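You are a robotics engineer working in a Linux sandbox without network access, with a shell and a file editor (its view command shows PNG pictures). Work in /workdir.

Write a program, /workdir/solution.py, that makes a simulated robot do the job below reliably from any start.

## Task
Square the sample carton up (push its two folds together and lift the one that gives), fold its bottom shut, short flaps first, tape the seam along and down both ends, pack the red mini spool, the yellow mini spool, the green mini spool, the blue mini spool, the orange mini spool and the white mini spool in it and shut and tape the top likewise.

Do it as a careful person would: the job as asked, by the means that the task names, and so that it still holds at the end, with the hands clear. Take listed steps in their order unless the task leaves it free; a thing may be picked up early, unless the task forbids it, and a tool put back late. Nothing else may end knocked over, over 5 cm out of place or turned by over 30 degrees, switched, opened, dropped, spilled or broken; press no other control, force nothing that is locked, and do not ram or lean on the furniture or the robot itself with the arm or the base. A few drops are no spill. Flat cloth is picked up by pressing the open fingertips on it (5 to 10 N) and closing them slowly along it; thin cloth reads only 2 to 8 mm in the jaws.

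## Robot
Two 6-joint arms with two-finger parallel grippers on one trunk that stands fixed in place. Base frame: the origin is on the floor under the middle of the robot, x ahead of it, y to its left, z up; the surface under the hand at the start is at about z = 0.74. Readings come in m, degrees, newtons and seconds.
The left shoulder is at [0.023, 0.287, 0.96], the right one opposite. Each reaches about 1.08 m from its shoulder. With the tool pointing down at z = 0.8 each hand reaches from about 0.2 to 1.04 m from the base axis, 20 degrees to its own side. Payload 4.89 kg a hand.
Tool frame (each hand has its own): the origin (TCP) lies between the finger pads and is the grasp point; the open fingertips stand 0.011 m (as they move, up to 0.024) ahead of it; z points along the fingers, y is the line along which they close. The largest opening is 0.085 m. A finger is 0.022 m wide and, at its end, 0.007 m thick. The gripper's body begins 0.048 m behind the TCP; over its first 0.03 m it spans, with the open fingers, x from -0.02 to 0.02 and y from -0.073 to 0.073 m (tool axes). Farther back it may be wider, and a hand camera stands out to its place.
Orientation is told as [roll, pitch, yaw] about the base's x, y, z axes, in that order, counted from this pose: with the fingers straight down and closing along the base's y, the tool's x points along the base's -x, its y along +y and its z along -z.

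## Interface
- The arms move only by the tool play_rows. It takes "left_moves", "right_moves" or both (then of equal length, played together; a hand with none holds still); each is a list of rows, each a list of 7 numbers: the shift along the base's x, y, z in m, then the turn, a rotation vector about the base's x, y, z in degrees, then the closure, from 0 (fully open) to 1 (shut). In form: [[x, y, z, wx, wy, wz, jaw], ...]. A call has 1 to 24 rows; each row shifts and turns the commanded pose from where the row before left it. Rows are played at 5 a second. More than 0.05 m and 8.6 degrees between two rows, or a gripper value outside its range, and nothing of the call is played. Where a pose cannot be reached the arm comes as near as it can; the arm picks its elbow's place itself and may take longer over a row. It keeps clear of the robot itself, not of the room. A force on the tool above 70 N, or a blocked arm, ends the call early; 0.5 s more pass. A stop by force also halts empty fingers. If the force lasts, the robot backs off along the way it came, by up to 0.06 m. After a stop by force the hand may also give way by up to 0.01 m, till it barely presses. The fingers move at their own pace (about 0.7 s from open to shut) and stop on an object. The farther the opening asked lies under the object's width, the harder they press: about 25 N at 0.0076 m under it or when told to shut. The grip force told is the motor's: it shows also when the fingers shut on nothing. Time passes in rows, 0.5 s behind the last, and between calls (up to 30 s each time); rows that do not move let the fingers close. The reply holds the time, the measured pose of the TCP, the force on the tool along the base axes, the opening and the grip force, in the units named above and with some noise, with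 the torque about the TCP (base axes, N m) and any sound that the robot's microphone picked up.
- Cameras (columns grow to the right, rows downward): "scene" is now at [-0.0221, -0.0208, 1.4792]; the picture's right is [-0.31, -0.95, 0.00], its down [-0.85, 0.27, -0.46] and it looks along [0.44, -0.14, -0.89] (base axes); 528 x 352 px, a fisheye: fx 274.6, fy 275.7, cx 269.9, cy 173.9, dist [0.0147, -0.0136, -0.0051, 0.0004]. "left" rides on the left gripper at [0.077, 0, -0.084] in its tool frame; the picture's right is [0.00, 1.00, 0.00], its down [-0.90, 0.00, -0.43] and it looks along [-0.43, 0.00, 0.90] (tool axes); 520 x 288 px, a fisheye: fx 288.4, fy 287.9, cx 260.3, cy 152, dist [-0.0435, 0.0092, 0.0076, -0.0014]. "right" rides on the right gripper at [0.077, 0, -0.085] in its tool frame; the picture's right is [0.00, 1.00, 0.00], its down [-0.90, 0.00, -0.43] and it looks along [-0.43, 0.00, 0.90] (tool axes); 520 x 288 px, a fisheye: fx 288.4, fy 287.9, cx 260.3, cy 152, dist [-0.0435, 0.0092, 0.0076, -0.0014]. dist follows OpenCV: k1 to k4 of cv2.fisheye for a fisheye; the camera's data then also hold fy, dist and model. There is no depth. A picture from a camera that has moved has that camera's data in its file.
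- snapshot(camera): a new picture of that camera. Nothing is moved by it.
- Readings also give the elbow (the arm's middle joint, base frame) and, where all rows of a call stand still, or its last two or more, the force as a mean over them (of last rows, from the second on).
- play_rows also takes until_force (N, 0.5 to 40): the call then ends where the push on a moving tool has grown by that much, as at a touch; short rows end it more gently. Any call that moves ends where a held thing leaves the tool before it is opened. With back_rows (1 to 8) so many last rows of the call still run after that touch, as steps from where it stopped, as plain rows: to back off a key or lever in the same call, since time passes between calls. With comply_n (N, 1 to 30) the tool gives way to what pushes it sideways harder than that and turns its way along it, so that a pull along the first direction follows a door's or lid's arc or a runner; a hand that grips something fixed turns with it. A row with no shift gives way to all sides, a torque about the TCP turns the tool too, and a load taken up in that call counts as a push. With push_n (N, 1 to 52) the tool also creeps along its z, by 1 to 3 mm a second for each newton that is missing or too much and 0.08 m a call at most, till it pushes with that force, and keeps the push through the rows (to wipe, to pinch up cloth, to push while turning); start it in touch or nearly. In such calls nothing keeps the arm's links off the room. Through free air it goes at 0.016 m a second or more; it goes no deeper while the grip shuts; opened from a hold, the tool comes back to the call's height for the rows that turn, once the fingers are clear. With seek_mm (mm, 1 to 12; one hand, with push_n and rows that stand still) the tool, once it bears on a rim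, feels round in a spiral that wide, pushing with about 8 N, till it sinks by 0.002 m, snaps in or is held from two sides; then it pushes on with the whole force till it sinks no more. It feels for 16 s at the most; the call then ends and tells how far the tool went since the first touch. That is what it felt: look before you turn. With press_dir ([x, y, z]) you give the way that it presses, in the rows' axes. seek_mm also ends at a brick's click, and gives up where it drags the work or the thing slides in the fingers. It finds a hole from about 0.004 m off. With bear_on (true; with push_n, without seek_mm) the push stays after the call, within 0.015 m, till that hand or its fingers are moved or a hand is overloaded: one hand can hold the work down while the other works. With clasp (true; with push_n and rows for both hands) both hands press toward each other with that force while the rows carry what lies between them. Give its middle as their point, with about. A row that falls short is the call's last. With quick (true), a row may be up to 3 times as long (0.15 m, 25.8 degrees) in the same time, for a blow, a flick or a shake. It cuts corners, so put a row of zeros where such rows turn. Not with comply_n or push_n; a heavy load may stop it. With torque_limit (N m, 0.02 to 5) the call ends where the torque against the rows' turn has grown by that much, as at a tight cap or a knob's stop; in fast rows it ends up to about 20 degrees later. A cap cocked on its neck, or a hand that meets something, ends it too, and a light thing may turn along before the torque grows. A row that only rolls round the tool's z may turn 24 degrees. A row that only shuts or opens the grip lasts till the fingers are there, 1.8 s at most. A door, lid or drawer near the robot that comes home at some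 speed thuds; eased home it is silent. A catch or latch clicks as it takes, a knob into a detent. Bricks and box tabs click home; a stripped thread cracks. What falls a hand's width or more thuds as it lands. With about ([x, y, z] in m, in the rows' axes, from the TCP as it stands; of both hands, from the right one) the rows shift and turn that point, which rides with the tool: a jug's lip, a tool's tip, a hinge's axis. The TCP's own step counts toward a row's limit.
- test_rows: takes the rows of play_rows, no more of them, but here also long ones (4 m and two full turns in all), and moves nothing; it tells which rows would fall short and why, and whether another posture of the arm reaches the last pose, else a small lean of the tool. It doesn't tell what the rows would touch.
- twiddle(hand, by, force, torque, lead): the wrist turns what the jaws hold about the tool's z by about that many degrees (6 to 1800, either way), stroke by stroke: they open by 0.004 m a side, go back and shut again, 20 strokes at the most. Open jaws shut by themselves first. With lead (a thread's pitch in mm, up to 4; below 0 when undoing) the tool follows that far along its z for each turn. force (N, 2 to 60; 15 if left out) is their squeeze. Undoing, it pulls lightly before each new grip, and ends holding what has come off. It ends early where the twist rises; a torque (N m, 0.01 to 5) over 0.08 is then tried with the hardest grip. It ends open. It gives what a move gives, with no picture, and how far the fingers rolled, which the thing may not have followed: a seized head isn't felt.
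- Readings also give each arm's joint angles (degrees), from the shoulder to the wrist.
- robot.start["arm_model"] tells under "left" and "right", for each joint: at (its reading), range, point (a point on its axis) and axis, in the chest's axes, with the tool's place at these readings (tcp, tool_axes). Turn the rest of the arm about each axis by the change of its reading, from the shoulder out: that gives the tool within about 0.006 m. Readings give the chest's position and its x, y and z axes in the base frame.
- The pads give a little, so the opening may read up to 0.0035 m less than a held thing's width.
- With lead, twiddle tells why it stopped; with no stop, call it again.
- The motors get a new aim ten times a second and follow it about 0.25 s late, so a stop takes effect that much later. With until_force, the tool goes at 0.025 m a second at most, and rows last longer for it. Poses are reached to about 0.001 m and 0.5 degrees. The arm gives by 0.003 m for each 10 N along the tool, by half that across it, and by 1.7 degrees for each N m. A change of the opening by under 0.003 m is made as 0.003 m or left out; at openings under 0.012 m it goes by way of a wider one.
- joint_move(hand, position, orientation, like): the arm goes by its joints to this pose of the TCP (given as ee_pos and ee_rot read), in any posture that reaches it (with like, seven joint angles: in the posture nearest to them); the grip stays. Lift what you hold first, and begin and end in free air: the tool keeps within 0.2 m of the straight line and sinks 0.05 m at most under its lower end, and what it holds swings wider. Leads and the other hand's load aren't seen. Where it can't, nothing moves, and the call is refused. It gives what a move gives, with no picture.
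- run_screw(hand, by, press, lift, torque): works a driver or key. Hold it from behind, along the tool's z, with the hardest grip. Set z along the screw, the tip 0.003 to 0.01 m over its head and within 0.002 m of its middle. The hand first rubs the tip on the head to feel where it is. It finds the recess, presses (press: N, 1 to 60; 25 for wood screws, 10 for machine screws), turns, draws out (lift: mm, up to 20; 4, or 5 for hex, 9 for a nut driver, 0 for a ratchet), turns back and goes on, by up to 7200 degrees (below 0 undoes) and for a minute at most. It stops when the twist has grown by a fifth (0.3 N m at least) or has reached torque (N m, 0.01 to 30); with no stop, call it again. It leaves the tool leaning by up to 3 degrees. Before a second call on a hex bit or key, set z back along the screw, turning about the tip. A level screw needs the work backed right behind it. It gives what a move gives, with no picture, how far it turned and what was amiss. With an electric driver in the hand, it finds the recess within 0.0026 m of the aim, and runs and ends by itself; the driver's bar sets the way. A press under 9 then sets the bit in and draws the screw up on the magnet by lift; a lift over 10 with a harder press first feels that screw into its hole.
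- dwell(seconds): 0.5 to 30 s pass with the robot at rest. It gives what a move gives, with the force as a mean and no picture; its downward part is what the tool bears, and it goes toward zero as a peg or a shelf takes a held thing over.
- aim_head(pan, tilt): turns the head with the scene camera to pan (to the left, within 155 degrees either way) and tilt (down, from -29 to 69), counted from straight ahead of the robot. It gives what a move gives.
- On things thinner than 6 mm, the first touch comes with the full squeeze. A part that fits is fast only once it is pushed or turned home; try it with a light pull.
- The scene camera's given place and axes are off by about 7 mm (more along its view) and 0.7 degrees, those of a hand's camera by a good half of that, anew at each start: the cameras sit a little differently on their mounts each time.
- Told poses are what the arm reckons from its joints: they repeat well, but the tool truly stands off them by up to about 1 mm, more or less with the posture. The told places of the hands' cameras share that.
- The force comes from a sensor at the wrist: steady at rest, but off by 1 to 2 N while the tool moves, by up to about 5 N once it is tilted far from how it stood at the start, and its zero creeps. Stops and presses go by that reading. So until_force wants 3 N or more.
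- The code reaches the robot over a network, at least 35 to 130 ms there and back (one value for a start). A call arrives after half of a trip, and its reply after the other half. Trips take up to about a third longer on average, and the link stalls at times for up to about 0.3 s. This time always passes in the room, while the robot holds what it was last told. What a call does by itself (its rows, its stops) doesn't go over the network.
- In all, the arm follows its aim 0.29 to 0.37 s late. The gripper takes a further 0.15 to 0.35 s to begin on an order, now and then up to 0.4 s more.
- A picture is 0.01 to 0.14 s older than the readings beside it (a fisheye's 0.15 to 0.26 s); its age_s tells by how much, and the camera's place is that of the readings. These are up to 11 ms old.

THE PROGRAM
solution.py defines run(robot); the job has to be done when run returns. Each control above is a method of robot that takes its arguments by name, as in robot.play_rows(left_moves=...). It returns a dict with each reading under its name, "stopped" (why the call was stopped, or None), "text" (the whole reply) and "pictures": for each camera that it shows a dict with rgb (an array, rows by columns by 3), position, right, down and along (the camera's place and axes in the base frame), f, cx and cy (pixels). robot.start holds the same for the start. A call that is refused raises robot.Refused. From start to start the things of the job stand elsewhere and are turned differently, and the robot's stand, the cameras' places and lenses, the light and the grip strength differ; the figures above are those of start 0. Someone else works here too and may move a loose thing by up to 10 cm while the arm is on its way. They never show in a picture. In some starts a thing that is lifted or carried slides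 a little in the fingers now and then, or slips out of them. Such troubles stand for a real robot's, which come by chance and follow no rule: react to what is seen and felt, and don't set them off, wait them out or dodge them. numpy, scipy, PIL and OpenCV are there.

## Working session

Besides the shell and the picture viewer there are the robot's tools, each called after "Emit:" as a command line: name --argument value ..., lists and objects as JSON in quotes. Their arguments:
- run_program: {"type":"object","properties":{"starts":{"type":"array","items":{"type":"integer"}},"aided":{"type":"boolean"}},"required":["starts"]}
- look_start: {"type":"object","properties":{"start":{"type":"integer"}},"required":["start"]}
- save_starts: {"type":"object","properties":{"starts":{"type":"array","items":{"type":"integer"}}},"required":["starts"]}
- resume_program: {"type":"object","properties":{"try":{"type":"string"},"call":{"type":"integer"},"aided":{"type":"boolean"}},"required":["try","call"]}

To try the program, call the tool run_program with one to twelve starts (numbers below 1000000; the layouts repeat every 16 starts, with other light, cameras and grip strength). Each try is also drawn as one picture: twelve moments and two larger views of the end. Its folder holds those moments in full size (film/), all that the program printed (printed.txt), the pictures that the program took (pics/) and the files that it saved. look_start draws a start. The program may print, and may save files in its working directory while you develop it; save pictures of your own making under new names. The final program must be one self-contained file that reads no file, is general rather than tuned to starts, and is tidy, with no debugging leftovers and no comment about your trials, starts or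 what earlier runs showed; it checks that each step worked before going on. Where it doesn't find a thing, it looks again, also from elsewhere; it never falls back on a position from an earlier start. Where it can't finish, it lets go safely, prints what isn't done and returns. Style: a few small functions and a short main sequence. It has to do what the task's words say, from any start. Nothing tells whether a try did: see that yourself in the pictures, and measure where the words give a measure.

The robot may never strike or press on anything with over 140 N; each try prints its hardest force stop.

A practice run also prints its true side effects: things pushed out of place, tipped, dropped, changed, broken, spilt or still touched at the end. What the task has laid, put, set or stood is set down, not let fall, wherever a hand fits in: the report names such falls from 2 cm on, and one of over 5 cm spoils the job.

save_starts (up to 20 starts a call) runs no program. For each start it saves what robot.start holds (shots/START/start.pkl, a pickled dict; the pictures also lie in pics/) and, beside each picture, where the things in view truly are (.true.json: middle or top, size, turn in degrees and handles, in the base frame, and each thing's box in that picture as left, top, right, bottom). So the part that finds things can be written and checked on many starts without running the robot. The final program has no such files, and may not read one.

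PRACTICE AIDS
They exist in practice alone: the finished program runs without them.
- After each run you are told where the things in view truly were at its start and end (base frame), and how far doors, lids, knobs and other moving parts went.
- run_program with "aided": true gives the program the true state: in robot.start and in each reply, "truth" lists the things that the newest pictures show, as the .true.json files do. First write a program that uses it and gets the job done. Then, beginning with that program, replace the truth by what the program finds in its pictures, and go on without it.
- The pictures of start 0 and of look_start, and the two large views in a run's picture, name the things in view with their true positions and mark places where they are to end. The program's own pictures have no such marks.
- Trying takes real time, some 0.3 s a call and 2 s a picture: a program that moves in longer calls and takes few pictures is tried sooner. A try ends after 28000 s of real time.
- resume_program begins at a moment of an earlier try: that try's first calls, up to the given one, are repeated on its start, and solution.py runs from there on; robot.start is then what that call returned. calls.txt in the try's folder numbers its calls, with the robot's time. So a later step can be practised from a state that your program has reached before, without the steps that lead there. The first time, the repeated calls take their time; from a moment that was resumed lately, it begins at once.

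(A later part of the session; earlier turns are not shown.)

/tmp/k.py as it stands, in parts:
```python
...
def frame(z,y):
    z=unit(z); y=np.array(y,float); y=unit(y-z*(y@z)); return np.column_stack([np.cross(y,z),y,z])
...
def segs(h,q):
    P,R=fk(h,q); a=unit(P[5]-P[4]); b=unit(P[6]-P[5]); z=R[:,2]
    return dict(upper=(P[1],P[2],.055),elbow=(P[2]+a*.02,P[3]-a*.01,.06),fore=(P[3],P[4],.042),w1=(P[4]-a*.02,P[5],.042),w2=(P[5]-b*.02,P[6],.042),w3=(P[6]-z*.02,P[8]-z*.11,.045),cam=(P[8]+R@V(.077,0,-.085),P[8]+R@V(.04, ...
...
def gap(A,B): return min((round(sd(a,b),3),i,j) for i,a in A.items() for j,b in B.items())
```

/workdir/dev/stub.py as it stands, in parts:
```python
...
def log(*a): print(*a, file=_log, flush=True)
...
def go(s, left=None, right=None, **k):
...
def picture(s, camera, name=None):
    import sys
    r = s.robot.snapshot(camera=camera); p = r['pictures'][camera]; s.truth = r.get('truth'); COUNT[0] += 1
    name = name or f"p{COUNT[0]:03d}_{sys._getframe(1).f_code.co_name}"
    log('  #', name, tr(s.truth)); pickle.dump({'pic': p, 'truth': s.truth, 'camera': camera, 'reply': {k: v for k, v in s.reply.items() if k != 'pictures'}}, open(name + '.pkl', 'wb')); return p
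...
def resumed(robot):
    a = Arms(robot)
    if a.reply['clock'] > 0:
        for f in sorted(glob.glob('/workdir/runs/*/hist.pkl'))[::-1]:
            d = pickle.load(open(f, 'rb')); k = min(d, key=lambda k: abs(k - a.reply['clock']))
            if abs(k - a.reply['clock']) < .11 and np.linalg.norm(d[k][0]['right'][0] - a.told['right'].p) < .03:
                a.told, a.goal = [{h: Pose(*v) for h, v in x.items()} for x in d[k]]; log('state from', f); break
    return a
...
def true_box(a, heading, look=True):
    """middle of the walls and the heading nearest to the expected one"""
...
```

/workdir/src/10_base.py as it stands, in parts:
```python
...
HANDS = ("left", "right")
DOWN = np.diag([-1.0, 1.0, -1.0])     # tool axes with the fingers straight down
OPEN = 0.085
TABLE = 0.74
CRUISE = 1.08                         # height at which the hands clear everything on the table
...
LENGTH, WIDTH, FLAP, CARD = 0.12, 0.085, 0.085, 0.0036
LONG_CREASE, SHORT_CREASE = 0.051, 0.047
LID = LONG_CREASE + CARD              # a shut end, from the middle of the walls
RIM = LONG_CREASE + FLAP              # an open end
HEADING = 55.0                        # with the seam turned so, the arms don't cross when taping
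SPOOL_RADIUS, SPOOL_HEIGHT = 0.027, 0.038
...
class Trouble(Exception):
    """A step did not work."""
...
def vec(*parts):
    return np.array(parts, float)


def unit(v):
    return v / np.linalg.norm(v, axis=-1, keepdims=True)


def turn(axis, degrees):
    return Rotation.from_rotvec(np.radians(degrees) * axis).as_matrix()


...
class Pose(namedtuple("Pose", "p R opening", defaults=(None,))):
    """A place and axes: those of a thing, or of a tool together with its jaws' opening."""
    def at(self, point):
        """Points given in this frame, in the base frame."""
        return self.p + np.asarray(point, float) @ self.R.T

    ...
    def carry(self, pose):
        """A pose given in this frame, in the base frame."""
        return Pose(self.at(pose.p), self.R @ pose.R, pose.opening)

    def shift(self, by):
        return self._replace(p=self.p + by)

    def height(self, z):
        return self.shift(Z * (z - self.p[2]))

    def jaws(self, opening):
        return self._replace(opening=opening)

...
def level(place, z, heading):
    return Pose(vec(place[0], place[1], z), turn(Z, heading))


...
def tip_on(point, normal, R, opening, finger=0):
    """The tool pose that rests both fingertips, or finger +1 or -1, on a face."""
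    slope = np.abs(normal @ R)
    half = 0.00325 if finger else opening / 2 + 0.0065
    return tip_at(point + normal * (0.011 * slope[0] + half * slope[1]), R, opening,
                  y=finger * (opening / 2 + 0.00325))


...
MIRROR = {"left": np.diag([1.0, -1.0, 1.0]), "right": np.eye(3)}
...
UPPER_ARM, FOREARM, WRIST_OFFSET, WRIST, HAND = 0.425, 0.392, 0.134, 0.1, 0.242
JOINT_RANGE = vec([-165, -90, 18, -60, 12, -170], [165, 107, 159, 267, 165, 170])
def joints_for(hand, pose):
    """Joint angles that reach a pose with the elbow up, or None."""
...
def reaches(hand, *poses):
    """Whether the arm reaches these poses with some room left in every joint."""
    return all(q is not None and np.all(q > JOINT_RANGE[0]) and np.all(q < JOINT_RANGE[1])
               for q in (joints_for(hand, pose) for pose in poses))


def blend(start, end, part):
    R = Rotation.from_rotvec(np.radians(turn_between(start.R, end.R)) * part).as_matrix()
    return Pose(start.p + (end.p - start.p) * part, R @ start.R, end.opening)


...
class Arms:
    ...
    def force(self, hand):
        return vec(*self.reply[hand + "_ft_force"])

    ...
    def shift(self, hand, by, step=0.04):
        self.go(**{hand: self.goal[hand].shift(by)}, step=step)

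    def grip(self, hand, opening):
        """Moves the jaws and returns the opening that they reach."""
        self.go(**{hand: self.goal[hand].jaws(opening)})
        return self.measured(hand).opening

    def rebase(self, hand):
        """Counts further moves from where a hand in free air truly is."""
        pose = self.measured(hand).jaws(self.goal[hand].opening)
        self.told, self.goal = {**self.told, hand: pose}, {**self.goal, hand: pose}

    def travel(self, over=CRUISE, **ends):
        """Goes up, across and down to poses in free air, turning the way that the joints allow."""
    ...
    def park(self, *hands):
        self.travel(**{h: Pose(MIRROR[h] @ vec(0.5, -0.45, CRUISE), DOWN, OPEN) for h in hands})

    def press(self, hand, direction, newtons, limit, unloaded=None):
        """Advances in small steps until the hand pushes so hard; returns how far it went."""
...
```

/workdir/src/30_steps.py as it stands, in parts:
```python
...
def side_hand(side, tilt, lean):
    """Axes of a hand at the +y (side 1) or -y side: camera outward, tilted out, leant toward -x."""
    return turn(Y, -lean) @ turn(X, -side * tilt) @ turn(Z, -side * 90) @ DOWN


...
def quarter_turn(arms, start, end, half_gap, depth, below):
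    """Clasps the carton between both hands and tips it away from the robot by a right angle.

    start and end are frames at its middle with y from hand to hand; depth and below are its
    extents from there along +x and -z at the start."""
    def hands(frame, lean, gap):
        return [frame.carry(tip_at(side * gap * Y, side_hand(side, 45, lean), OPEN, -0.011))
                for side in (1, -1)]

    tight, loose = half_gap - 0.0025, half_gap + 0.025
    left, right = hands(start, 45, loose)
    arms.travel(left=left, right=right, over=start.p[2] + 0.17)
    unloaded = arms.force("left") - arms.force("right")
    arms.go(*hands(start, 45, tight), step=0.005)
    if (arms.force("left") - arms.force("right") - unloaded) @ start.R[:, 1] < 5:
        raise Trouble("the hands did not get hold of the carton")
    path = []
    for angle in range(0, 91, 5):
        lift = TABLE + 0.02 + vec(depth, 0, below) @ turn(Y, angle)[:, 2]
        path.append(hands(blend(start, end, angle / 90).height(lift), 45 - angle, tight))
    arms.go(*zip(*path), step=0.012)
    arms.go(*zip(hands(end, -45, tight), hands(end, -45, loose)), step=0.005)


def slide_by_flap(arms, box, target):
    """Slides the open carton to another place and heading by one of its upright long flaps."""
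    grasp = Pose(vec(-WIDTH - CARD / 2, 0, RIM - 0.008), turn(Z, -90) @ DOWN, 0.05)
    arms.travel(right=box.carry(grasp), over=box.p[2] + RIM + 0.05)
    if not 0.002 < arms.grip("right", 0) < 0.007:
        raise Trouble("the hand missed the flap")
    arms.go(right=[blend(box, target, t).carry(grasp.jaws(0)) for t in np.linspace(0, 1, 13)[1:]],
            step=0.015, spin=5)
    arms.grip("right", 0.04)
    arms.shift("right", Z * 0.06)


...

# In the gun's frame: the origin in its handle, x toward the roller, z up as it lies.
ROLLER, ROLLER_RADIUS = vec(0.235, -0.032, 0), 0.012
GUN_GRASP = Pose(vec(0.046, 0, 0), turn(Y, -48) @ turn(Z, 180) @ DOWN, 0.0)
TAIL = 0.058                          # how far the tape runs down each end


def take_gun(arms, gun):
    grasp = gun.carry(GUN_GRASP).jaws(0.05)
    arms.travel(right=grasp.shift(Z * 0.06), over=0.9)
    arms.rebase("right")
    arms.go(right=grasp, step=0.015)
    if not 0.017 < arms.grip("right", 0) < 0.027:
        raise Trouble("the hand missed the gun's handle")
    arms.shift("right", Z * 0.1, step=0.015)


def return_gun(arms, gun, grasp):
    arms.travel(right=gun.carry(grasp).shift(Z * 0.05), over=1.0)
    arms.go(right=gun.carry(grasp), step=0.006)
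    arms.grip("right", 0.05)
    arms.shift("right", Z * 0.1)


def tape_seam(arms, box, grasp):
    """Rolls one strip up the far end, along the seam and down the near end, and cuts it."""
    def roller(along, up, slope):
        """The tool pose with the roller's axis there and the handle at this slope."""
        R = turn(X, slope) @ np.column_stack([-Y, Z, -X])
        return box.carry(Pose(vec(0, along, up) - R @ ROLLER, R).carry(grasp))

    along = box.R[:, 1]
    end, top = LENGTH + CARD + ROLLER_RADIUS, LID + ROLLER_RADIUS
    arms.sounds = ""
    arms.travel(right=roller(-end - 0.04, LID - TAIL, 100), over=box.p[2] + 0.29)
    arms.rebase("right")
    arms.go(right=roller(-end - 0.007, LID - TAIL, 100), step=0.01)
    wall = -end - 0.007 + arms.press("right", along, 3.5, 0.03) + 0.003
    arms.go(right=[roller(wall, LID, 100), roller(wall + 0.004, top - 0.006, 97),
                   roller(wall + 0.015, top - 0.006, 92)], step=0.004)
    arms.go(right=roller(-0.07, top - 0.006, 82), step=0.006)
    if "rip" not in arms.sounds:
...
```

View /workdir/pics/v.png

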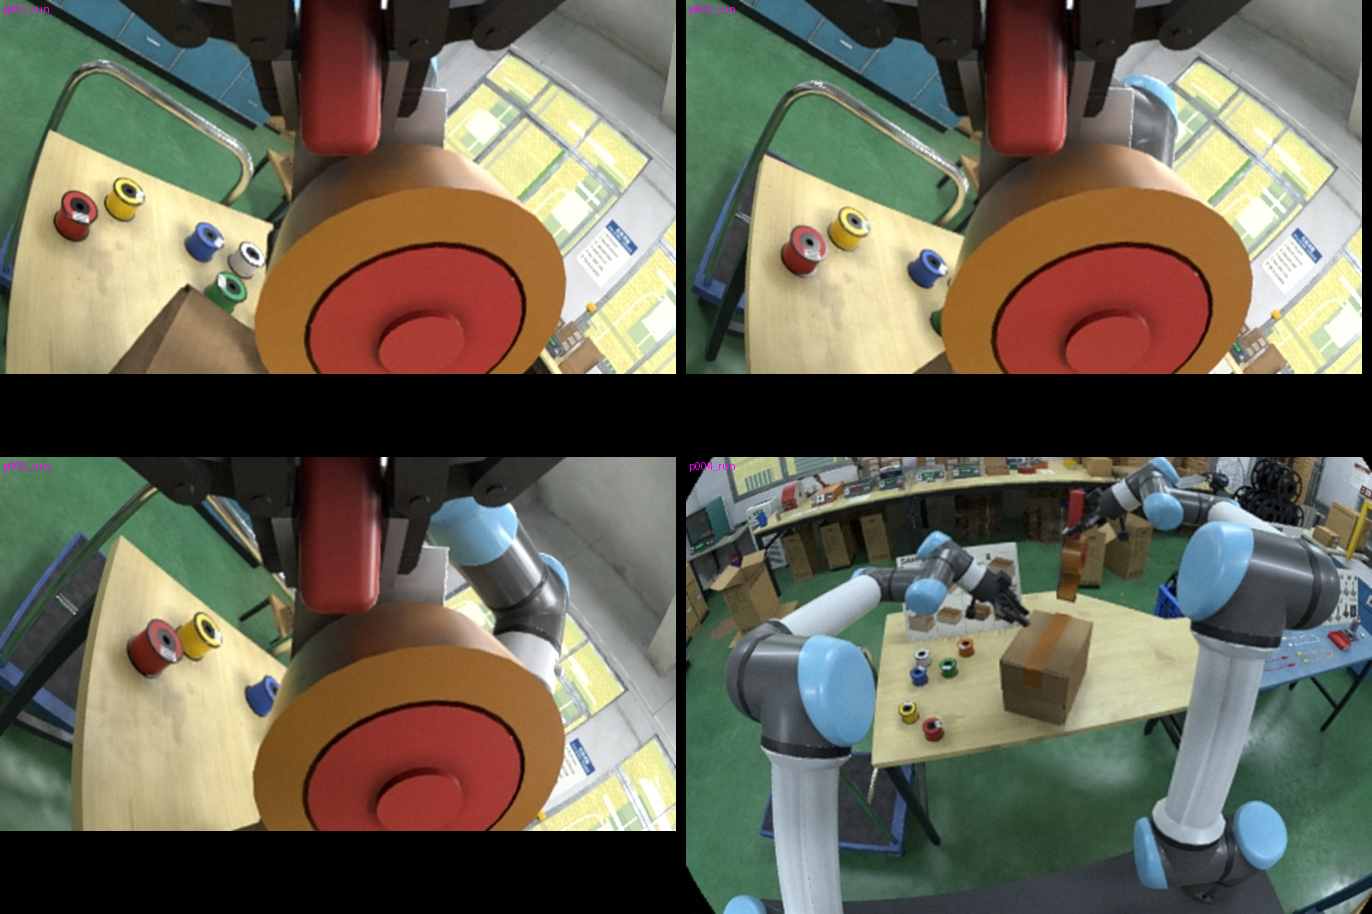

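```bash
cd /workdir
python3 - <<'E'
s=open('src/30_steps.py').read()
i=s.index('# In the gun\'s frame'); s=s[:i]+'''# In the gun's frame: the origin in its handle, x toward the roller, z up as it lies.
ROLLER, ROLLER_RADIUS = vec(0.235, -0.032, 0), 0.012
GUN_GRASP = Pose(vec(0.046, 0, 0), turn(Y, -44) @ turn(Z, 180) @ DOWN, 0.0)
TAIL = 0.065                          # how far the roller runs down each end


def take_gun(arms, gun):
    grasp = gun.carry(GUN_GRASP).jaws(0.05)
    arms.travel(right=grasp.shift(Z * 0.06), over=0.9)
    arms.rebase("right")
    arms.go(right=grasp, step=0.015)
    if not 0.017 < arms.grip("right", 0) < 0.027:
        raise Trouble("the hand missed the gun's handle")
    arms.shift("right", Z * 0.1, step=0.015)


def return_gun(arms, gun, grasp):
    arms.travel(right=gun.carry(grasp).shift(Z * 0.05), over=1.0)
    arms.go(right=gun.carry(grasp), step=0.006)
    arms.grip("right", 0.05)
    arms.shift("right", Z * 0.1)


def tape_seam(arms, box, grasp):
    """Rolls one strip up the far end, along the seam and down the near end, and cuts it."""
    def roller(along, up, slope):
        """The tool pose with the roller's axis there and the handle at this slope."""
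        R = turn(X, slope) @ np.column_stack([-Y, Z, -X])
        return box.carry(Pose(vec(0, along, up) - R @ ROLLER, R).carry(grasp))

    along = box.R[:, 1]
    end, top = LENGTH + CARD + ROLLER_RADIUS, LID + ROLLER_RADIUS
    arms.sounds = ""
    arms.travel(right=roller(-end - 0.04, LID - 0.085, 100), over=box.p[2] + 0.29)
    arms.rebase("right")
    arms.picture("right")
    arms.go(right=roller(-end - 0.007, LID - 0.085, 100), step=0.01)
    wall = -end - 0.007 + arms.press("right", along, 3.5, 0.03) + 0.002
    arms.go(right=[roller(wall, LID, 100), roller(wall + 0.002, top - 0.006, 97),
                   roller(wall + 0.014, top - 0.003, 92)], step=0.004)
    arms.go(right=roller(-0.07, top - 0.004, 82), step=0.006)
    arms.picture("right")
    if "rip" not in arms.sounds:
        raise Trouble("the tape did not take")
    aside = box.carry(tip_on(vec(0.06, 0.01, LID), Z, turn(Z, -65) @ side_hand(1, 45, 0), 0.04))
    arms.go(left=[arms.goal["left"].shift(Z * 0.035), aside.shift(Z * 0.02)])
    unloaded = arms.force("left")
    arms.go(left=aside.shift(Z * -0.011), step=0.006)
    arms.press("left", -Z, 22, 0.02, unloaded)
    arms.go(right=[roller(0.03, top - 0.004, 68), roller(end - 0.016, top - 0.005, 47)], step=0.008)
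    arms.go(right=[roller(end - 0.006, top - 0.005, 40), roller(end - 0.004, LID - 0.003, 32),
                   roller(end - 0.005, LID - TAIL, 32)], step=0.005)
    arms.go(right=[roller(end + 0.02, LID - TAIL + 0.02, 40), roller(end + 0.07, top + 0.04, 65)])
    if "snap" not in arms.sounds:
        raise Trouble("the tape was not cut")
    arms.shift("left", Z * 0.06)


# ---------------------------------------------------------------- packing

SLOTS = [(across, along) for along in (-0.067, 0.067, 0.0) for across in (-0.035, 0.035)]
SPOOL_GRIP = 0.027                    # height of the TCP over a spool's foot


def spool_grasp(place, heading, lean=15, foot=TABLE):
    """A hand round an upright spool, with its wrist and camera leant back from the heading."""
    return Pose(vec(*place[:2], foot + SPOOL_GRIP), turn(Z, heading) @ turn(Y, -lean) @ DOWN, OPEN)


def take_spool(arms, grasp):
    arms.travel(left=grasp.shift(Z * 0.07), over=0.85)
    arms.rebase("left")
    arms.go(left=grasp, step=0.015)
    if abs(arms.grip("left", 0.045) - 2 * SPOOL_RADIUS) > 0.005:
        raise Trouble("the hand missed the spool")


def put_in_slot(arms, box, slot):
    across, along = slot
    heading = box.heading + np.degrees(np.arctan2(0.9 * np.sign(along or -1), np.sign(across)))
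    floor = TABLE + CARD * (2 if along else 1)
    end = spool_grasp(box.at((across, along, 0)), heading, foot=floor).jaws(0.045)
    entry = end.shift(box.R @ vec(across, along, 0) * -0.3 + Z * 0.05)
    arms.travel(left=entry.height(1.0), over=1.0)
    arms.rebase("left")
    arms.go(left=[entry, end.shift(Z * 0.045)], step=0.02)
    arms.go(left=end, step=0.008)
    arms.grip("left", 2 * SPOOL_RADIUS + 0.008)
    arms.go(left=[p.jaws(2 * SPOOL_RADIUS + 0.008) for p in (end.shift(Z * 0.045), entry, entry.height(1.0))], step=0.02)
'''
s=s.replace("""    arms.go(right=[blend(box, target, t).carry(grasp.jaws(0)) for t in np.linspace(0, 1, 13)[1:]],
            step=0.015, spin=5)
""","""    beyond = target.shift(target.R[:, 1] * 0.04)    # turning skews the tube; this drag rights it
    path = [blend(box, beyond, t) for t in np.linspace(0, 1, 13)[1:]] + [target]
    arms.go(right=[frame.carry(grasp.jaws(0)) for frame in path], step=0.015, spin=5)
""")
open('src/30_steps.py','w').write(s)
E
cat >> dev/stub.py <<'E'
def view(a, hand, target, dist=.45, heading=0):
    R = turn(Z, heading) @ DOWN
    a.travel(**{hand: Pose(vec(*target) - R @ (vec(.077,0,-.084) + unit(vec(-.33,0,.94))*dist), R, OPEN)}, over=min(CRUISE, a.goal[hand].p[2]+.3))
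    return a.picture(hand, f"p{COUNT[0]+1:03d}_{hand}")
E
cat > dev/t3.py <<'E'
def run(robot):
    a = resumed(robot)
    gun = level((.738,-.638), .769, 5); gun = gun._replace(p=gun.at((-.0935,-.0175,0)))
    return_gun(a, gun, GUN_GRASP); a.park('right')
    work=(.68,-.225)
    view(a,'left',(*work,.9),heading=-30); box=true_box(a,55,False)
    mid=level(work, TABLE+LENGTH+CARD, 0).shift(X*.03)
    quarter_turn(a, box._replace(R=box.R@turn(Z,-90)), mid, WIDTH+CARD, LENGTH+CARD, RIM); a.picture('scene')
    quarter_turn(a, mid, level(work, TABLE+LID, 0), WIDTH+CARD, LID, LENGTH+CARD); box=true_box(a,90)
    a.park('left')
    slide_by_flap(a, box, level(work, TABLE+LID, HEADING)); a.park('right')
    view(a,'left',(*work,.85),heading=-30); box=true_box(a,55,False)
    S=[(.602,.102),(.677,.169),(.834,.042),(.819,.137),(.919,-.021),(.903,.124)]
    for s,h,slot in zip(S,(40,0,60,0,0,0),SLOTS):
        view(a,'left',(*s,.778),.2,h)
        take_spool(a, spool_grasp(s,h)); put_in_slot(a, box, slot)
        view(a,'left',(*work,.85),heading=-30); box=true_box(a,55,False)
E
dev/build t3; tail -2 runs/036*/calls.txt
```

```text
111 222.8 s play_rows
112 222.9 s snapshot
```

Emit:
resume_program --try "runs/036_start8" --call 111 --aided true

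```text
start 8: the program crashed; ended at 245 s after 7 calls; force stops 0; side effects: none; picture: runs/037_start8/film.png
truly, at the start (base frame, m): sample carton middle [0.725, -0.215, 0.742], turned -90.0 degrees; mini spool middle [0.602, 0.102, 0.759], turned 5.0 degrees; sample carton inside top [0.68, -0.215, 0.828], turned -90.0 degrees; mini spool middle [0.677, 0.169, 0.759], turned 82.0 degrees; mini spool middle [0.834, 0.042, 0.759], turned -109.0 degrees; mini spool middle [0.819, 0.137, 0.759], turned 52.0 degrees; mini spool middle [0.919, -0.021, 0.759], turned -143.0 degrees; mini spool middle [0.903, 0.124, 0.759], turned -7.0 degrees; sample carton left bottom flap middle [0.635, -0.18, 0.749], turned to 0.0 degrees (shut 90.0, open 0.0); sample carton front bottom flap middle [0.631, -0.215, 0.742], turned to 0.0 degrees (shut 90.0, open 0.0); sample carton left wall middle [0.725, -0.18, 0.749], turned to 2.0 degrees (shut 90.0, open 0.0); sample carton back bottom flap middle [0.631, -0.385, 0.752], turned to 0.0 degrees (shut 90.0, open 0.0); sample carton back wall middle [0.725, -0.385, 0.752], turned to 178.0 degrees (shut 90.0, open 0.0); sample carton left top flap middle [0.815, -0.18, 0.749], turned to 0.0 degrees (shut 90.0, open 0.0); sample carton front top flap middle [0.819, -0.215, 0.742], turned to 0.0 degrees (shut 90.0, open 0.0); sample carton back top flap middle [0.819, -0.385, 0.752], turned to 0.0 degrees (shut 90.0, open 0.0)
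truly, at the end (base frame, m): sample carton middle [0.652, -0.311, 0.876], turned -34.0 degrees; mini spool middle [0.602, 0.102, 0.759], turned 5.0 degrees; sample carton inside top [0.701, -0.24, 0.921], turned -34.0 degrees; mini spool middle [0.677, 0.169, 0.759], turned 82.0 degrees; mini spool middle [0.834, 0.042, 0.759], turned -109.0 degrees; mini spool middle [0.819, 0.137, 0.759], turned 52.0 degrees; mini spool middle [0.919, -0.021, 0.759], turned -143.0 degrees; mini spool middle [0.903, 0.124, 0.759], turned -7.0 degrees; sample carton back bottom flap middle [0.721, -0.201, 0.927], turned to 90.3 degrees (shut 90.0, open 0.0); sample carton left bottom flap middle [0.635, -0.192, 0.923], turned to 90.0 degrees (shut 90.0, open 0.0); sample carton back wall middle [0.745, -0.165, 0.876], turned to 88.1 degrees (shut 90.0, open 0.0); sample carton front bottom flap middle [0.676, -0.276, 0.927], turned to 90.2 degrees (shut 90.0, open 0.0); sample carton left wall middle [0.598, -0.169, 0.876], turned to 91.9 degrees (shut 90.0, open 0.0); sample carton back top flap middle [0.744, -0.166, 0.783], turned to 1.9 degrees (shut 90.0, open 0.0); sample carton left top flap middle [0.598, -0.169, 0.787], turned to 0.0 degrees (shut 90.0, open 0.0); sample carton front top flap middle [0.652, -0.312, 0.783], turned to -0.6 degrees (shut 90.0, open 0.0)
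truly, parts that move: sample carton left bottom flap turns from 90 (shut) to 0 (open) degrees: 0 at the start, 0 to 90 on the way, 90 at the end; sample carton front bottom flap turns from 90 (shut) to 0 (open) degrees: 0 at the start, 0 to 90.3 on the way, 90.2 at the end; sample carton left wall turns from 90 (shut) to 0 (open) degrees: 2 at the start, 2 to 91.9 on the way, 91.9 at the end; sample carton back bottom flap turns from 90 (shut) to 0 (open) degrees: 0 at the start, 0 to 90.3 on the way, 90.3 at the end; sample carton back wall turns from 90 (shut) to 0 (open) degrees: 178 at the start, 88.1 to 178 on the way, 88.1 at the end; sample carton left top flap turns from 90 (shut) to 0 (open) degrees: 0 at the start, 0 to 0 on the way, 0 at the end; sample carton front top flap turns from 90 (shut) to 0 (open) degrees: 0 at the start, -0.6 to 0 on the way, -0.6 at the end; sample carton back top flap turns from 90 (shut) to 0 (open) degrees: 0 at the start, 0 to 1.9 on the way, 1.9 at the end
Traceback (most recent call last):
  File "solution.py", line 567, in run
    view(a,'left',(*work,.9),heading=-30); box=true_box(a,55,False)
    ~~~~^^^^^^^^^^^^^^^^^^^^^^^^^^^^^^^^^
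  File "solution.py", line 560, in view
    a.travel(**{hand: Pose(vec(*target) - R @ (vec(.077,0,-.084) + unit(vec(-.33,0,.94))*dist), R, OPEN)}, over=min(CRUISE, a.goal[hand].p[2]+.3))
    ~~~~~~~~^^^^^^^^^^^^^^^^^^^^^^^^^^^^^^^^^^^^^^^^^^^^^^^^^^^^^^^^^^^^^^^^^^^^^^^^^^^^^^^^^^^^^^^^^^^^^^^^^^^^^^^^^^^^^^^^^^^^^^^^^^^^^^^^^^^^^^
  File "solution.py", line 239, in travel
    raise Trouble(f"the {hand} hand cannot reach {end.p.round(2)}")
<run_path>.Trouble: the left hand cannot reach [ 0.62 -0.19  1.24]
```

```bash
cd /workdir && dev/lg 1 130
```

```text
state from /workdir/runs/036_start8/hist.pkl
231.7 return_gu.tr r[691 -661 820] e[-1 -2 1] F[0 -1 -6] o22 
234.3 return_gu. r[692 -661 771] e[-1 -2 2] F[0 -1 -3] o22 
235.9 return_gu.gr r[692 -661 770] e[-1 -2 1] F[0 -1 -2] o50 
237.3 return_gu.sh r[691 -660 870] e[-1 -1 1] F[0 -1 -2] o50 
245.2 run.pa r[499 -450 1080] e[-1 0 0] F[1 0 -1] o85 
```

```bash
cd /workdir && python3 - <<'E'
s=open('dev/stub.py').read()
s=s[:s.index('def view(')]+'''def view(a, hand, target, dist=.45, heading=0):
    for lean in range(0,50,5):
        R = turn(Z, heading) @ turn(Y,-lean) @ DOWN
        P = Pose(vec(*target) - R @ (vec(.077,0,-.084) + unit(vec(-.33,0,.94))*dist), R, OPEN)
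        if reaches(hand,P): break
    a.travel(**{hand: P}, over=min(CRUISE, a.goal[hand].p[2]+.3))
    return a.picture(hand, f"p{COUNT[0]+1:03d}_{hand}")
'''
open('dev/stub.py','w').write(s)
E
sed -i '/gun/d' dev/t3.py; dev/build t3; tail -1 runs/037*/calls.txt
```

```text
118 245.2 s play_rows
```

Emit:
resume_program --try "runs/037_start8" --call 118 --aided true

```text
start 8: the program crashed; ended at 322 s after 28 calls; force stops 0; side effects: mini spool is still touched; picture: runs/038_start8/film.png
truly, at the start (base frame, m): sample carton middle [0.725, -0.215, 0.742], turned -90.0 degrees; mini spool middle [0.602, 0.102, 0.759], turned 5.0 degrees; sample carton inside top [0.68, -0.215, 0.828], turned -90.0 degrees; mini spool middle [0.677, 0.169, 0.759], turned 82.0 degrees; mini spool middle [0.834, 0.042, 0.759], turned -109.0 degrees; mini spool middle [0.819, 0.137, 0.759], turned 52.0 degrees; mini spool middle [0.919, -0.021, 0.759], turned -143.0 degrees; mini spool middle [0.903, 0.124, 0.759], turned -7.0 degrees; sample carton left bottom flap middle [0.635, -0.18, 0.749], turned to 0.0 degrees (shut 90.0, open 0.0); sample carton front bottom flap middle [0.631, -0.215, 0.742], turned to 0.0 degrees (shut 90.0, open 0.0); sample carton left wall middle [0.725, -0.18, 0.749], turned to 2.0 degrees (shut 90.0, open 0.0); sample carton back bottom flap middle [0.631, -0.385, 0.752], turned to 0.0 degrees (shut 90.0, open 0.0); sample carton back wall middle [0.725, -0.385, 0.752], turned to 178.0 degrees (shut 90.0, open 0.0); sample carton left top flap middle [0.815, -0.18, 0.749], turned to 0.0 degrees (shut 90.0, open 0.0); sample carton front top flap middle [0.819, -0.215, 0.742], turned to 0.0 degrees (shut 90.0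, open 0.0); sample carton back top flap middle [0.819, -0.385, 0.752], turned to 0.0 degrees (shut 90.0, open 0.0)
truly, at the end (base frame, m): sample carton middle [0.627, -0.297, 0.792], turned 145.0 degrees; mini spool middle [0.602, 0.101, 0.759], turned 5.0 degrees; mini spool middle [0.677, 0.169, 0.759], turned 82.0 degrees; mini spool middle [0.834, 0.042, 0.759], turned -109.0 degrees; mini spool middle [0.819, 0.137, 0.759], turned 52.0 degrees; mini spool middle [0.919, -0.021, 0.759], turned -143.0 degrees; mini spool middle [0.903, 0.124, 0.759], turned -7.0 degrees; sample carton right wall middle [0.58, -0.157, 0.792], turned to 91.9 degrees (shut 90.0, open 0.0); sample carton front top flap middle [0.627, -0.297, 0.886], turned to -0.4 degrees (shut 90.0, open 0.0); sample carton right top flap middle [0.58, -0.157, 0.882], turned to 0.3 degrees (shut 90.0, open 0.0); sample carton right bottom flap middle [0.614, -0.183, 0.746], turned to 89.9 degrees (shut 90.0, open 0.0); sample carton back wall middle [0.731, -0.158, 0.792], turned to 88.1 degrees (shut 90.0, open 0.0); sample carton back top flap middle [0.731, -0.158, 0.886], turned to 1.4 degrees (shut 90.0, open 0.0); sample carton back bottom flap middle [0.707, -0.193, 0.742], turned to 90.2 degrees (shut 90.0, open 0.0); sample carton left top flap middle [0.779, -0.297, 0.882], turned to 0.0 degrees (shut 90.0, open 0.0); sample carton left bottom flap middle [0.745, -0.271, 0.746], turned to 89.9 degrees (shut 90.0, open 0.0)
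truly, parts that move: sample carton left bottom flap turns from 90 (shut) to 0 (open) degrees: 0 at the start, 0 to 90 on the way, 89.9 at the end; sample carton front bottom flap turns from 90 (shut) to 0 (open) degrees: 0 at the start, 0 to 90.2 on the way, 90.2 at the end; sample carton left wall turns from 90 (shut) to 0 (open) degrees: 2 at the start, 2 to 91.9 on the way, 91.9 at the end; sample carton back bottom flap turns from 90 (shut) to 0 (open) degrees: 0 at the start, 0 to 90.3 on the way, 90.2 at the end; sample carton back wall turns from 90 (shut) to 0 (open) degrees: 178 at the start, 88.1 to 178 on the way, 88.1 at the end; sample carton left top flap turns from 90 (shut) to 0 (open) degrees: 0 at the start, 0 to 0 on the way, 0 at the end; sample carton front top flap turns from 90 (shut) to 0 (open) degrees: 0 at the start, -0.6 to 0 on the way, -0.4 at the end; sample carton back top flap turns from 90 (shut) to 0 (open) degrees: 0 at the start, 0 to 1.9 on the way, 1.4 at the end
Traceback (most recent call last):
  File "solution.py", line 578, in run
    take_spool(a, spool_grasp(s,h)); put_in_slot(a, box, slot)
                                     ~~~~~~~~~~~^^^^^^^^^^^^^^
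  File "solution.py", line 495, in put_in_slot
    arms.travel(left=entry.height(1.0), over=1.0)
    ~~~~~~~~~~~^^^^^^^^^^^^^^^^^^^^^^^^^^^^^^^^^^
  File "solution.py", line 239, in travel
    raise Trouble(f"the {hand} hand cannot reach {end.p.round(2)}")
<run_path>.Trouble: the left hand cannot reach [ 0.7  -0.27  1.  ]
```

```bash
cd /workdir && dev/lg 1 130
```

```text
state from /workdir/runs/037_start8/hist.pkl
249.2 view.tr l[568 -159 1223] e[1 1 0] F[0 -1 -1] o85 
  # p001_left lw=92 ton[0.652, -0.311, 0.876] y-34 t90 Kbf=90 lbf=90 rbf=90 fbf=90
  true box [ 0.6985 -0.238   0.876 ] 55.2
255.9 quarter_t.tr l[771 -132 876] e[-1 0 0] F[-1 -1 -3] o85 r[625 -344 876] e[0 0 0] F[0 -3 -2] o85 
258.0 quarter_t. l[758 -153 876] e[1 2 0] F[3 5 -3] o85 r[639 -322 875] e[-2 -1 -1] F[-5 -8 -2] o86 
263.0 quarter_t. l[710 -121 883] e[0 3 0] F[0 9 -1] o86 r[710 -328 883] e[0 -2 0] F[-1 -11 1] o85 
266.0 quarter_t. l[709 -97 864] e[-1 -1 0] F[-1 0 0] o85 r[709 -353 863] e[-1 1 -1] F[1 -2 1] o85 
  # p002_run lw=92 ton[0.712, -0.312, 0.863] y-89 t92 Kbf=90 lbf=90 rbf=90 fbf=90
273.4 quarter_t.tr l[711 -94 863] e[0 2 0] F[-1 -2 -4] o85 r[712 -354 863] e[1 0 0] F[1 -4 -2] o85 
275.4 quarter_t. l[712 -120 864] e[2 4 1] F[1 4 -3] o85 r[711 -328 864] e[1 -2 1] F[0 -11 -1] o86 
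280.3 quarter_t. l[681 -120 813] e[2 3 -1] F[1 7 -2] o85 r[681 -328 815] e[1 -1 1] F[-2 -8 2] o85 
283.3 quarter_t. l[680 -95 794] e[1 1 0] F[-1 0 0] o85 r[681 -353 795] e[1 0 1] F[0 -2 0] o85 
  # p003_box lw=92 ton[0.679, -0.31, 0.792] y-179 t90 Kbf=90 lbf=90 rbf=90 fbf=90
  true box [ 0.6805 -0.2235  0.792 ] 91.1
289.0 run.pa l[500 450 1080] e[0 0 -1] F[0 -1 1] o85 
294.3 slide_by_.tr r[682 -312 920] e[0 -1 0] F[1 0 0] o50 
295.9 slide_by_.gr r[682 -311 920] e[0 -1 0] F[0 0 0] o4 
299.7 slide_by_. r[630 -297 922] e[0 -1 -1] F[0 0 -1] o4 
301.3 slide_by_.gr r[630 -297 922] e[0 -1 -1] F[0 0 0] o40 
302.5 slide_by_.sh r[630 -297 982] e[0 0 0] F[0 0 -1] o40 
305.7 run.pa r[501 -450 1080] e[1 0 0] F[0 0 0] o85 
310.2 view.tr l[567 -160 1173] e[0 -1 0] F[-1 0 0] o85 
  # p004_left lw=92 ton[0.627, -0.297, 0.792] y145 t90 fbf=90
  true box [ 0.679  -0.2275  0.792 ] 55.2
315.5 view.tr l[611 109 883] e[0 0 0] F[-1 0 1] o85 
  # p005_left ton[0.627, -0.297, 0.792] y145 t90 Kbf=90 rbf=90 fbf=90
317.5 take_spoo.tr l[602 102 838] e[0 0 1] F[-1 0 0] o85 
319.3 take_spoo. l[602 101 767] e[0 -1 0] F[0 0 1] o85 
321.6 take_spoo.gr l[602 101 767] e[0 -1 0] F[0 0 1] o54 
```

```bash
cd /workdir
sed -i 's/^LID = LONG_CREASE + CARD     /LID = LONG_CREASE + CARD \/ 2 /' src/10_base.py; cp /tmp/k.py dev/k.py; grep -n "305.7\|310.2" runs/038*/calls.txt
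cat > dev/dry.py <<'E'
import sys,glob,pickle,json
exec(''.join(open(f).read() for f in sorted(glob.glob('/workdir/src/*.py'))))
sys.path.insert(0,'/workdir/dev'); import os; os.chdir('/tmp'); import k as K
class Dry(Arms):
    def __init__(s):
        s.told={h:Pose(MIRROR[h]@vec(.5,-.45,CRUISE),DOWN,OPEN) for h in HANDS}; s.goal=dict(s.told); s.reply={}; s.bad={}; s.n=0; s.gap=(1,); s.play([s.told])
    sounds=property(lambda s:'rip snap',lambda s,v:None)
    def measured(s,h): return s.told[h]
    def picture(s,c): pass
    def force(s,h):
        s.n+=1; return vec(1,1,0)*10*s.n*(h=='left')
    def press(s,*a,**k): return .007
    def grip(s,h,o):
        s.go(**{h:s.goal[h].jaws(o)}); return {'take_gun':.022,'take_spool':.054}.get(sys._getframe(1).f_code.co_name,.004)
    def play(s,rows):
        f=sys._getframe(1)
        while f.f_code.co_name in('go','shift','grip'): f=f.f_back
        nm=f.f_code.co_name if f.f_code.co_name!='travel' else f.f_back.f_code.co_name+'.tr'
        for r in rows[::-3][::-1]:
            q={h:joints_for(h,r[h]) for h in HANDS}
            for h in HANDS:
                if q[h] is None or np.any(q[h]<JOINT_RANGE[0]) or np.any(q[h]>JOINT_RANGE[1]): s.bad[nm+':'+h[0]]=q[h]
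                if q[h] is not None: s.reply[h+'_joint angles']=np.insert(q[h],2,0)
            if all(v is not None for v in q.values()) and np.linalg.norm(r['left'].p-r['right'].p)<.5:
                g=K.gap(K.segs('left',q['left']),K.segs('right',q['right']))
                if g[0]<s.gap[0]: s.gap=(*g,nm)
        s.told=rows[-1]; return len(rows)
def whole(work):
    a=Dry()
    def t(f,*x):
        try: f(a,*x)
        except Trouble as e: a.bad[f.__name__+'!'+str(e)[4]]=None
    t(quarter_turn,level(work,.828,0),level(work,TABLE+RIM,0),LENGTH+CARD,RIM,WIDTH+CARD); a.park('left')
    for z,h in((RIM,0),(LID,90)):
        box=level(work,TABLE+z,55)
        t(slide_by_flap,level(work,TABLE+z,h),box); t(fold_short_flaps,box); t(fold_long_flaps,box)
        gun=level((work[0],work[1]-.42),.769,5); t(take_gun,gun); t(tape_seam,box,GUN_GRASP); t(return_gun,gun,GUN_GRASP); a.park('left','right')
        if h==0:
            mid=level(work,TABLE+LENGTH+CARD,0).shift(X*.03)
            t(quarter_turn,level(work,TABLE+z,-35),mid,WIDTH+CARD,LENGTH+CARD,RIM); t(quarter_turn,mid,level(work,TABLE+LID,0),WIDTH+CARD,LID,LENGTH+CARD); a.park('left')
    return a
if __name__=='__main__':
    for x in(.68,.72,.76,.8):
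        for y in(-.08,-.16,-.24,-.32):
            a=whole((x,y)); print(x,y,list(a.bad),a.gap[0],*a.gap[1:])
E
time python3 dev/dry.py; python3 -c "
import pickle,numpy as np
L=pickle.load(open('dev/layouts.pkl','rb')); print(type(L)); print(L[0])"
```

```text
139:139 305.7 s play_rows
140:140 310.2 s play_rows
0.68 -0.08 [] 0.037 link link fold_short_flaps
0.68 -0.16 [] 0.037 link link fold_short_flaps
0.68 -0.24 [] 0.037 link link fold_short_flaps
0.68 -0.32 ['quarter_turn.tr:l'] 0.037 link link fold_short_flaps
0.72 -0.08 [] 0.037 link link fold_short_flaps
0.72 -0.16 [] 0.037 link link fold_short_flaps
0.72 -0.24 ['quarter_turn.tr:l'] 0.037 link link fold_short_flaps
0.72 -0.32 ['park.tr:l', 'quarter_turn:l', 'quarter_turn.tr:l', 'quarter_turn.tr:r'] 0.037 link link fold_short_flaps
0.76 -0.08 ['quarter_turn.tr:l'] 0.037 link link fold_short_flaps
0.76 -0.16 ['park.tr:l', 'slide_by_flap.tr:r', 'quarter_turn:l', 'quarter_turn.tr:l', 'quarter_turn.tr:r'] 0.037 link link fold_short_flaps
0.76 -0.24 ['park.tr:l', 'slide_by_flap.tr:r', 'quarter_turn:l', 'quarter_turn.tr:l', 'quarter_turn.tr:r'] 0.037 link link fold_short_flaps
0.76 -0.32 ['quarter_turn:l', 'park.tr:l', 'slide_by_flap.tr:r', 'tape_seam:l', 'return_gun.tr:l', 'return_gun:l', 'quarter_turn:r', 'quarter_turn.tr:l', 'quarter_turn.tr:r'] 0.037 link link fold_short_flaps
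0.8 -0.08 ['quarter_turn:l', 'park.tr:l', 'slide_by_flap.tr:r', 'tape_seam.tr:r', 'quarter_turn:r', 'quarter_turn.tr:l', 'quarter_turn.tr:r'] 0.037 link link fold_short_flaps
0.8 -0.16 ['quarter_turn:l', 'park.tr:l', 'slide_by_flap.tr:r', 'tape_seam.tr:r', 'quarter_turn:r', 'quarter_turn.tr:l', 'quarter_turn.tr:r'] 0.037 link link fold_short_flaps
0.8 -0.24 ['quarter_turn:l', 'quarter_turn:r', 'park.tr:l', 'park.tr:r', 'slide_by_flap.tr:r', 'tape_seam.tr:r', 'tape_seam:l', 'return_gun.tr:l', 'return_gun:l', 'quarter_turn.tr:l', 'quarter_turn.tr:r'] 0.037 link link fold_short_flaps
0.8 -0.32 ['quarter_turn:l', 'quarter_turn:r', 'park.tr:l', 'park.tr:r', 'slide_by_flap.tr:r', 'tape_seam.tr:r', 'tape_seam:l', 'return_gun.tr:l', 'return_gun:l', 'quarter_turn!l'] 0.037 link link fold_short_flaps
<class 'dict'>
{'sp': [(0.769, -0.093), (0.676, 0.07), (1.0, 0.088), (0.793, 0.063), (0.881, -0.009), (1.02, -0.011)], 'c': [], 'g': []}
real	0m14.182s
user	0m14.195s
sys	0m0.084s
```

```bash
cd /workdir
python3 - <<'E'
s=open('src/30_steps.py').read()
s=s.replace("side_hand(side, 45, lean), OPEN, -0.011))","side_hand(side, 48, lean), OPEN, -0.011))")
s=s.replace("hands(start, 45, loose)","hands(start, 52, loose)").replace("hands(start, 45, tight)","hands(start, 52, tight)").replace("45 - angle, tight","52 - angle, tight")
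s=s.replace("""    arms.go(*zip(hands(end, -45, tight), hands(end, -45, loose)), step=0.005)
""","""    arms.go(*zip(hands(end, -38, tight), hands(end, -38, loose)), step=0.005)
    arms.go(*hands(end.shift(Z * 0.08), 0, loose))
""")
s=s.replace("grasp = Pose(vec(-WIDTH - CARD / 2, 0, RIM - 0.008), turn(Z, -90) @ DOWN, 0.05)","grasp = Pose(vec(-WIDTH - CARD / 2, 0, RIM - 0.008), turn(Z, -90) @ DOWN, 0.05)")
open('src/30_steps.py','w').write(s)
s=open('dev/dry.py').read()
s=s.replace("def whole(work):","def whole(work,H):").replace("level(work,TABLE+RIM,0),LENGTH","level(work,TABLE+RIM,H),LENGTH").replace("level(work,TABLE+z,h),box","level(work,TABLE+z,h+H),box").replace("mid=level(work,TABLE+LENGTH+CARD,0).shift(X*.03)","mid=level(work,TABLE+LENGTH+CARD,H)").replace("level(work,TABLE+LID,0),WIDTH","level(work,TABLE+LID,H),WIDTH")
s=s.replace("(.68,.72,.76,.8)","(.64,.68,.72,.75,.78)").replace("(-.08,-.16,-.24,-.32)","(-.06,-.16,-.24,-.3,-.35)").replace("whole((x,y))","whole((x,y),-45*y)").replace(",a.gap[0],*a.gap[1:]",",a.gap if a.gap[0]<.036 else ''")
open('dev/dry.py','w').write(s)
E
python3 dev/dry.py
```

```text
0.64 -0.06 [] 
0.64 -0.16 [] 
0.64 -0.24 [] 
0.64 -0.3 ['quarter_turn.tr:r', 'quarter_turn:r'] 
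0.64 -0.35 ['quarter_turn.tr:r', 'quarter_turn:r', 'tape_seam:r'] 
0.68 -0.06 [] 
0.68 -0.16 [] 
0.68 -0.24 [] 
0.68 -0.3 ['quarter_turn.tr:r', 'quarter_turn:r'] 
0.68 -0.35 ['quarter_turn.tr:r', 'quarter_turn:r'] 
0.72 -0.06 [] 
0.72 -0.16 [] 
0.72 -0.24 [] 
0.72 -0.3 ['quarter_turn.tr:r'] 
0.72 -0.35 ['quarter_turn:r', 'tape_seam:l', 'return_gun.tr:l', 'return_gun:l', 'park.tr:l', 'quarter_turn.tr:r'] 
0.75 -0.06 [] 
0.75 -0.16 [] 
0.75 -0.24 [] 
0.75 -0.3 ['quarter_turn:r', 'park.tr:l'] 
0.75 -0.35 ['quarter_turn:r', 'tape_seam.tr:r', 'tape_seam:l', 'return_gun.tr:l', 'return_gun:l', 'park.tr:l', 'quarter_turn.tr:r'] 
0.78 -0.06 [] 
0.78 -0.16 [] 
0.78 -0.24 ['quarter_turn:r', 'park.tr:l'] 
0.78 -0.3 ['quarter_turn:r', 'tape_seam.tr:r', 'tape_seam:l', 'return_gun.tr:l', 'return_gun:l', 'park.tr:l'] 
0.78 -0.35 ['quarter_turn:r', 'slide_by_flap.tr:r', 'tape_seam.tr:r', 'tape_seam:l', 'return_gun.tr:l', 'return_gun:l', 'park.tr:l', 'quarter_turn!l', 'quarter_turn.tr:r'] 
```

```bash
cd /workdir
cat > dev/t4.py <<'E'
def run(robot):
    a = resumed(robot); T={}; S=[]; rng=np.random.default_rng(int(a.goal['left'].p[0]*1e4))
    def pic(c,n):
        a.picture(c,n)
        for x in a.truth:
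            T[x['name']]=x
            if x['name']=='mini spool' and all(np.linalg.norm(vec(*x['centre'])-s)>.02 for s in S): S.append(vec(*x['centre']))
    robot.aim_head(pan=-14,tilt=45)
    a.travel(left=Pose(vec(.5,.1,1.1),DOWN,OPEN), right=Pose(vec(.5,-.5,1.1),DOWN,OPEN)); pic('left','L1'); pic('right','R1')
    a.travel(left=Pose(vec(.75,.1,1.1),DOWN,OPEN), right=Pose(vec(.72,-.5,1.1),DOWN,OPEN)); pic('left','L2'); pic('right','R2')
    a.park('left','right'); pic('scene','S')
    pickle.dump((T,S),open('layout.pk','wb'))
    c=T['sample carton']; flat=level(c['centre'],TABLE,c['yaw']+90)
    COUNT[0]=10; view(a,'right',flat.at((0,-.085,0))+vec(*rng.normal(0,.005,2),0),.42,flat.heading)
    g=T['red tape gun']; gun=level(g['centre'],.769,g['yaw']+rng.normal(0,2)); gun=gun._replace(p=gun.at((-.0935,-.0175,0)))
    COUNT[0]=20
    try: a.travel(right=gun.carry(GUN_GRASP).jaws(OPEN).shift(vec(*rng.normal(0,.005,2),.1)),over=.95); a.picture('right','G')
    except Trouble as e: log(e)
    a.park('right')
    for i,s in enumerate(S):
        h=np.degrees(np.arctan2(s[1]-.42,s[0]-.06))+rng.uniform(-20,40)
        P=spool_grasp(s,h).shift(vec(*rng.normal(0,.005,2),.08))
        if reaches('left',P): a.travel(left=P,over=.85); a.picture('left',f'C{i}')
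    a.travel(left=Pose(vec(.3,.75,1.2),turn(Z,60)@DOWN,OPEN),right=Pose(vec(.2,-.9,1.2),turn(Z,-90)@DOWN,OPEN),over=1.2)
    robot.aim_head(pan=150,tilt=-20)
E
dev/build t4
```

```text
(no output)
```

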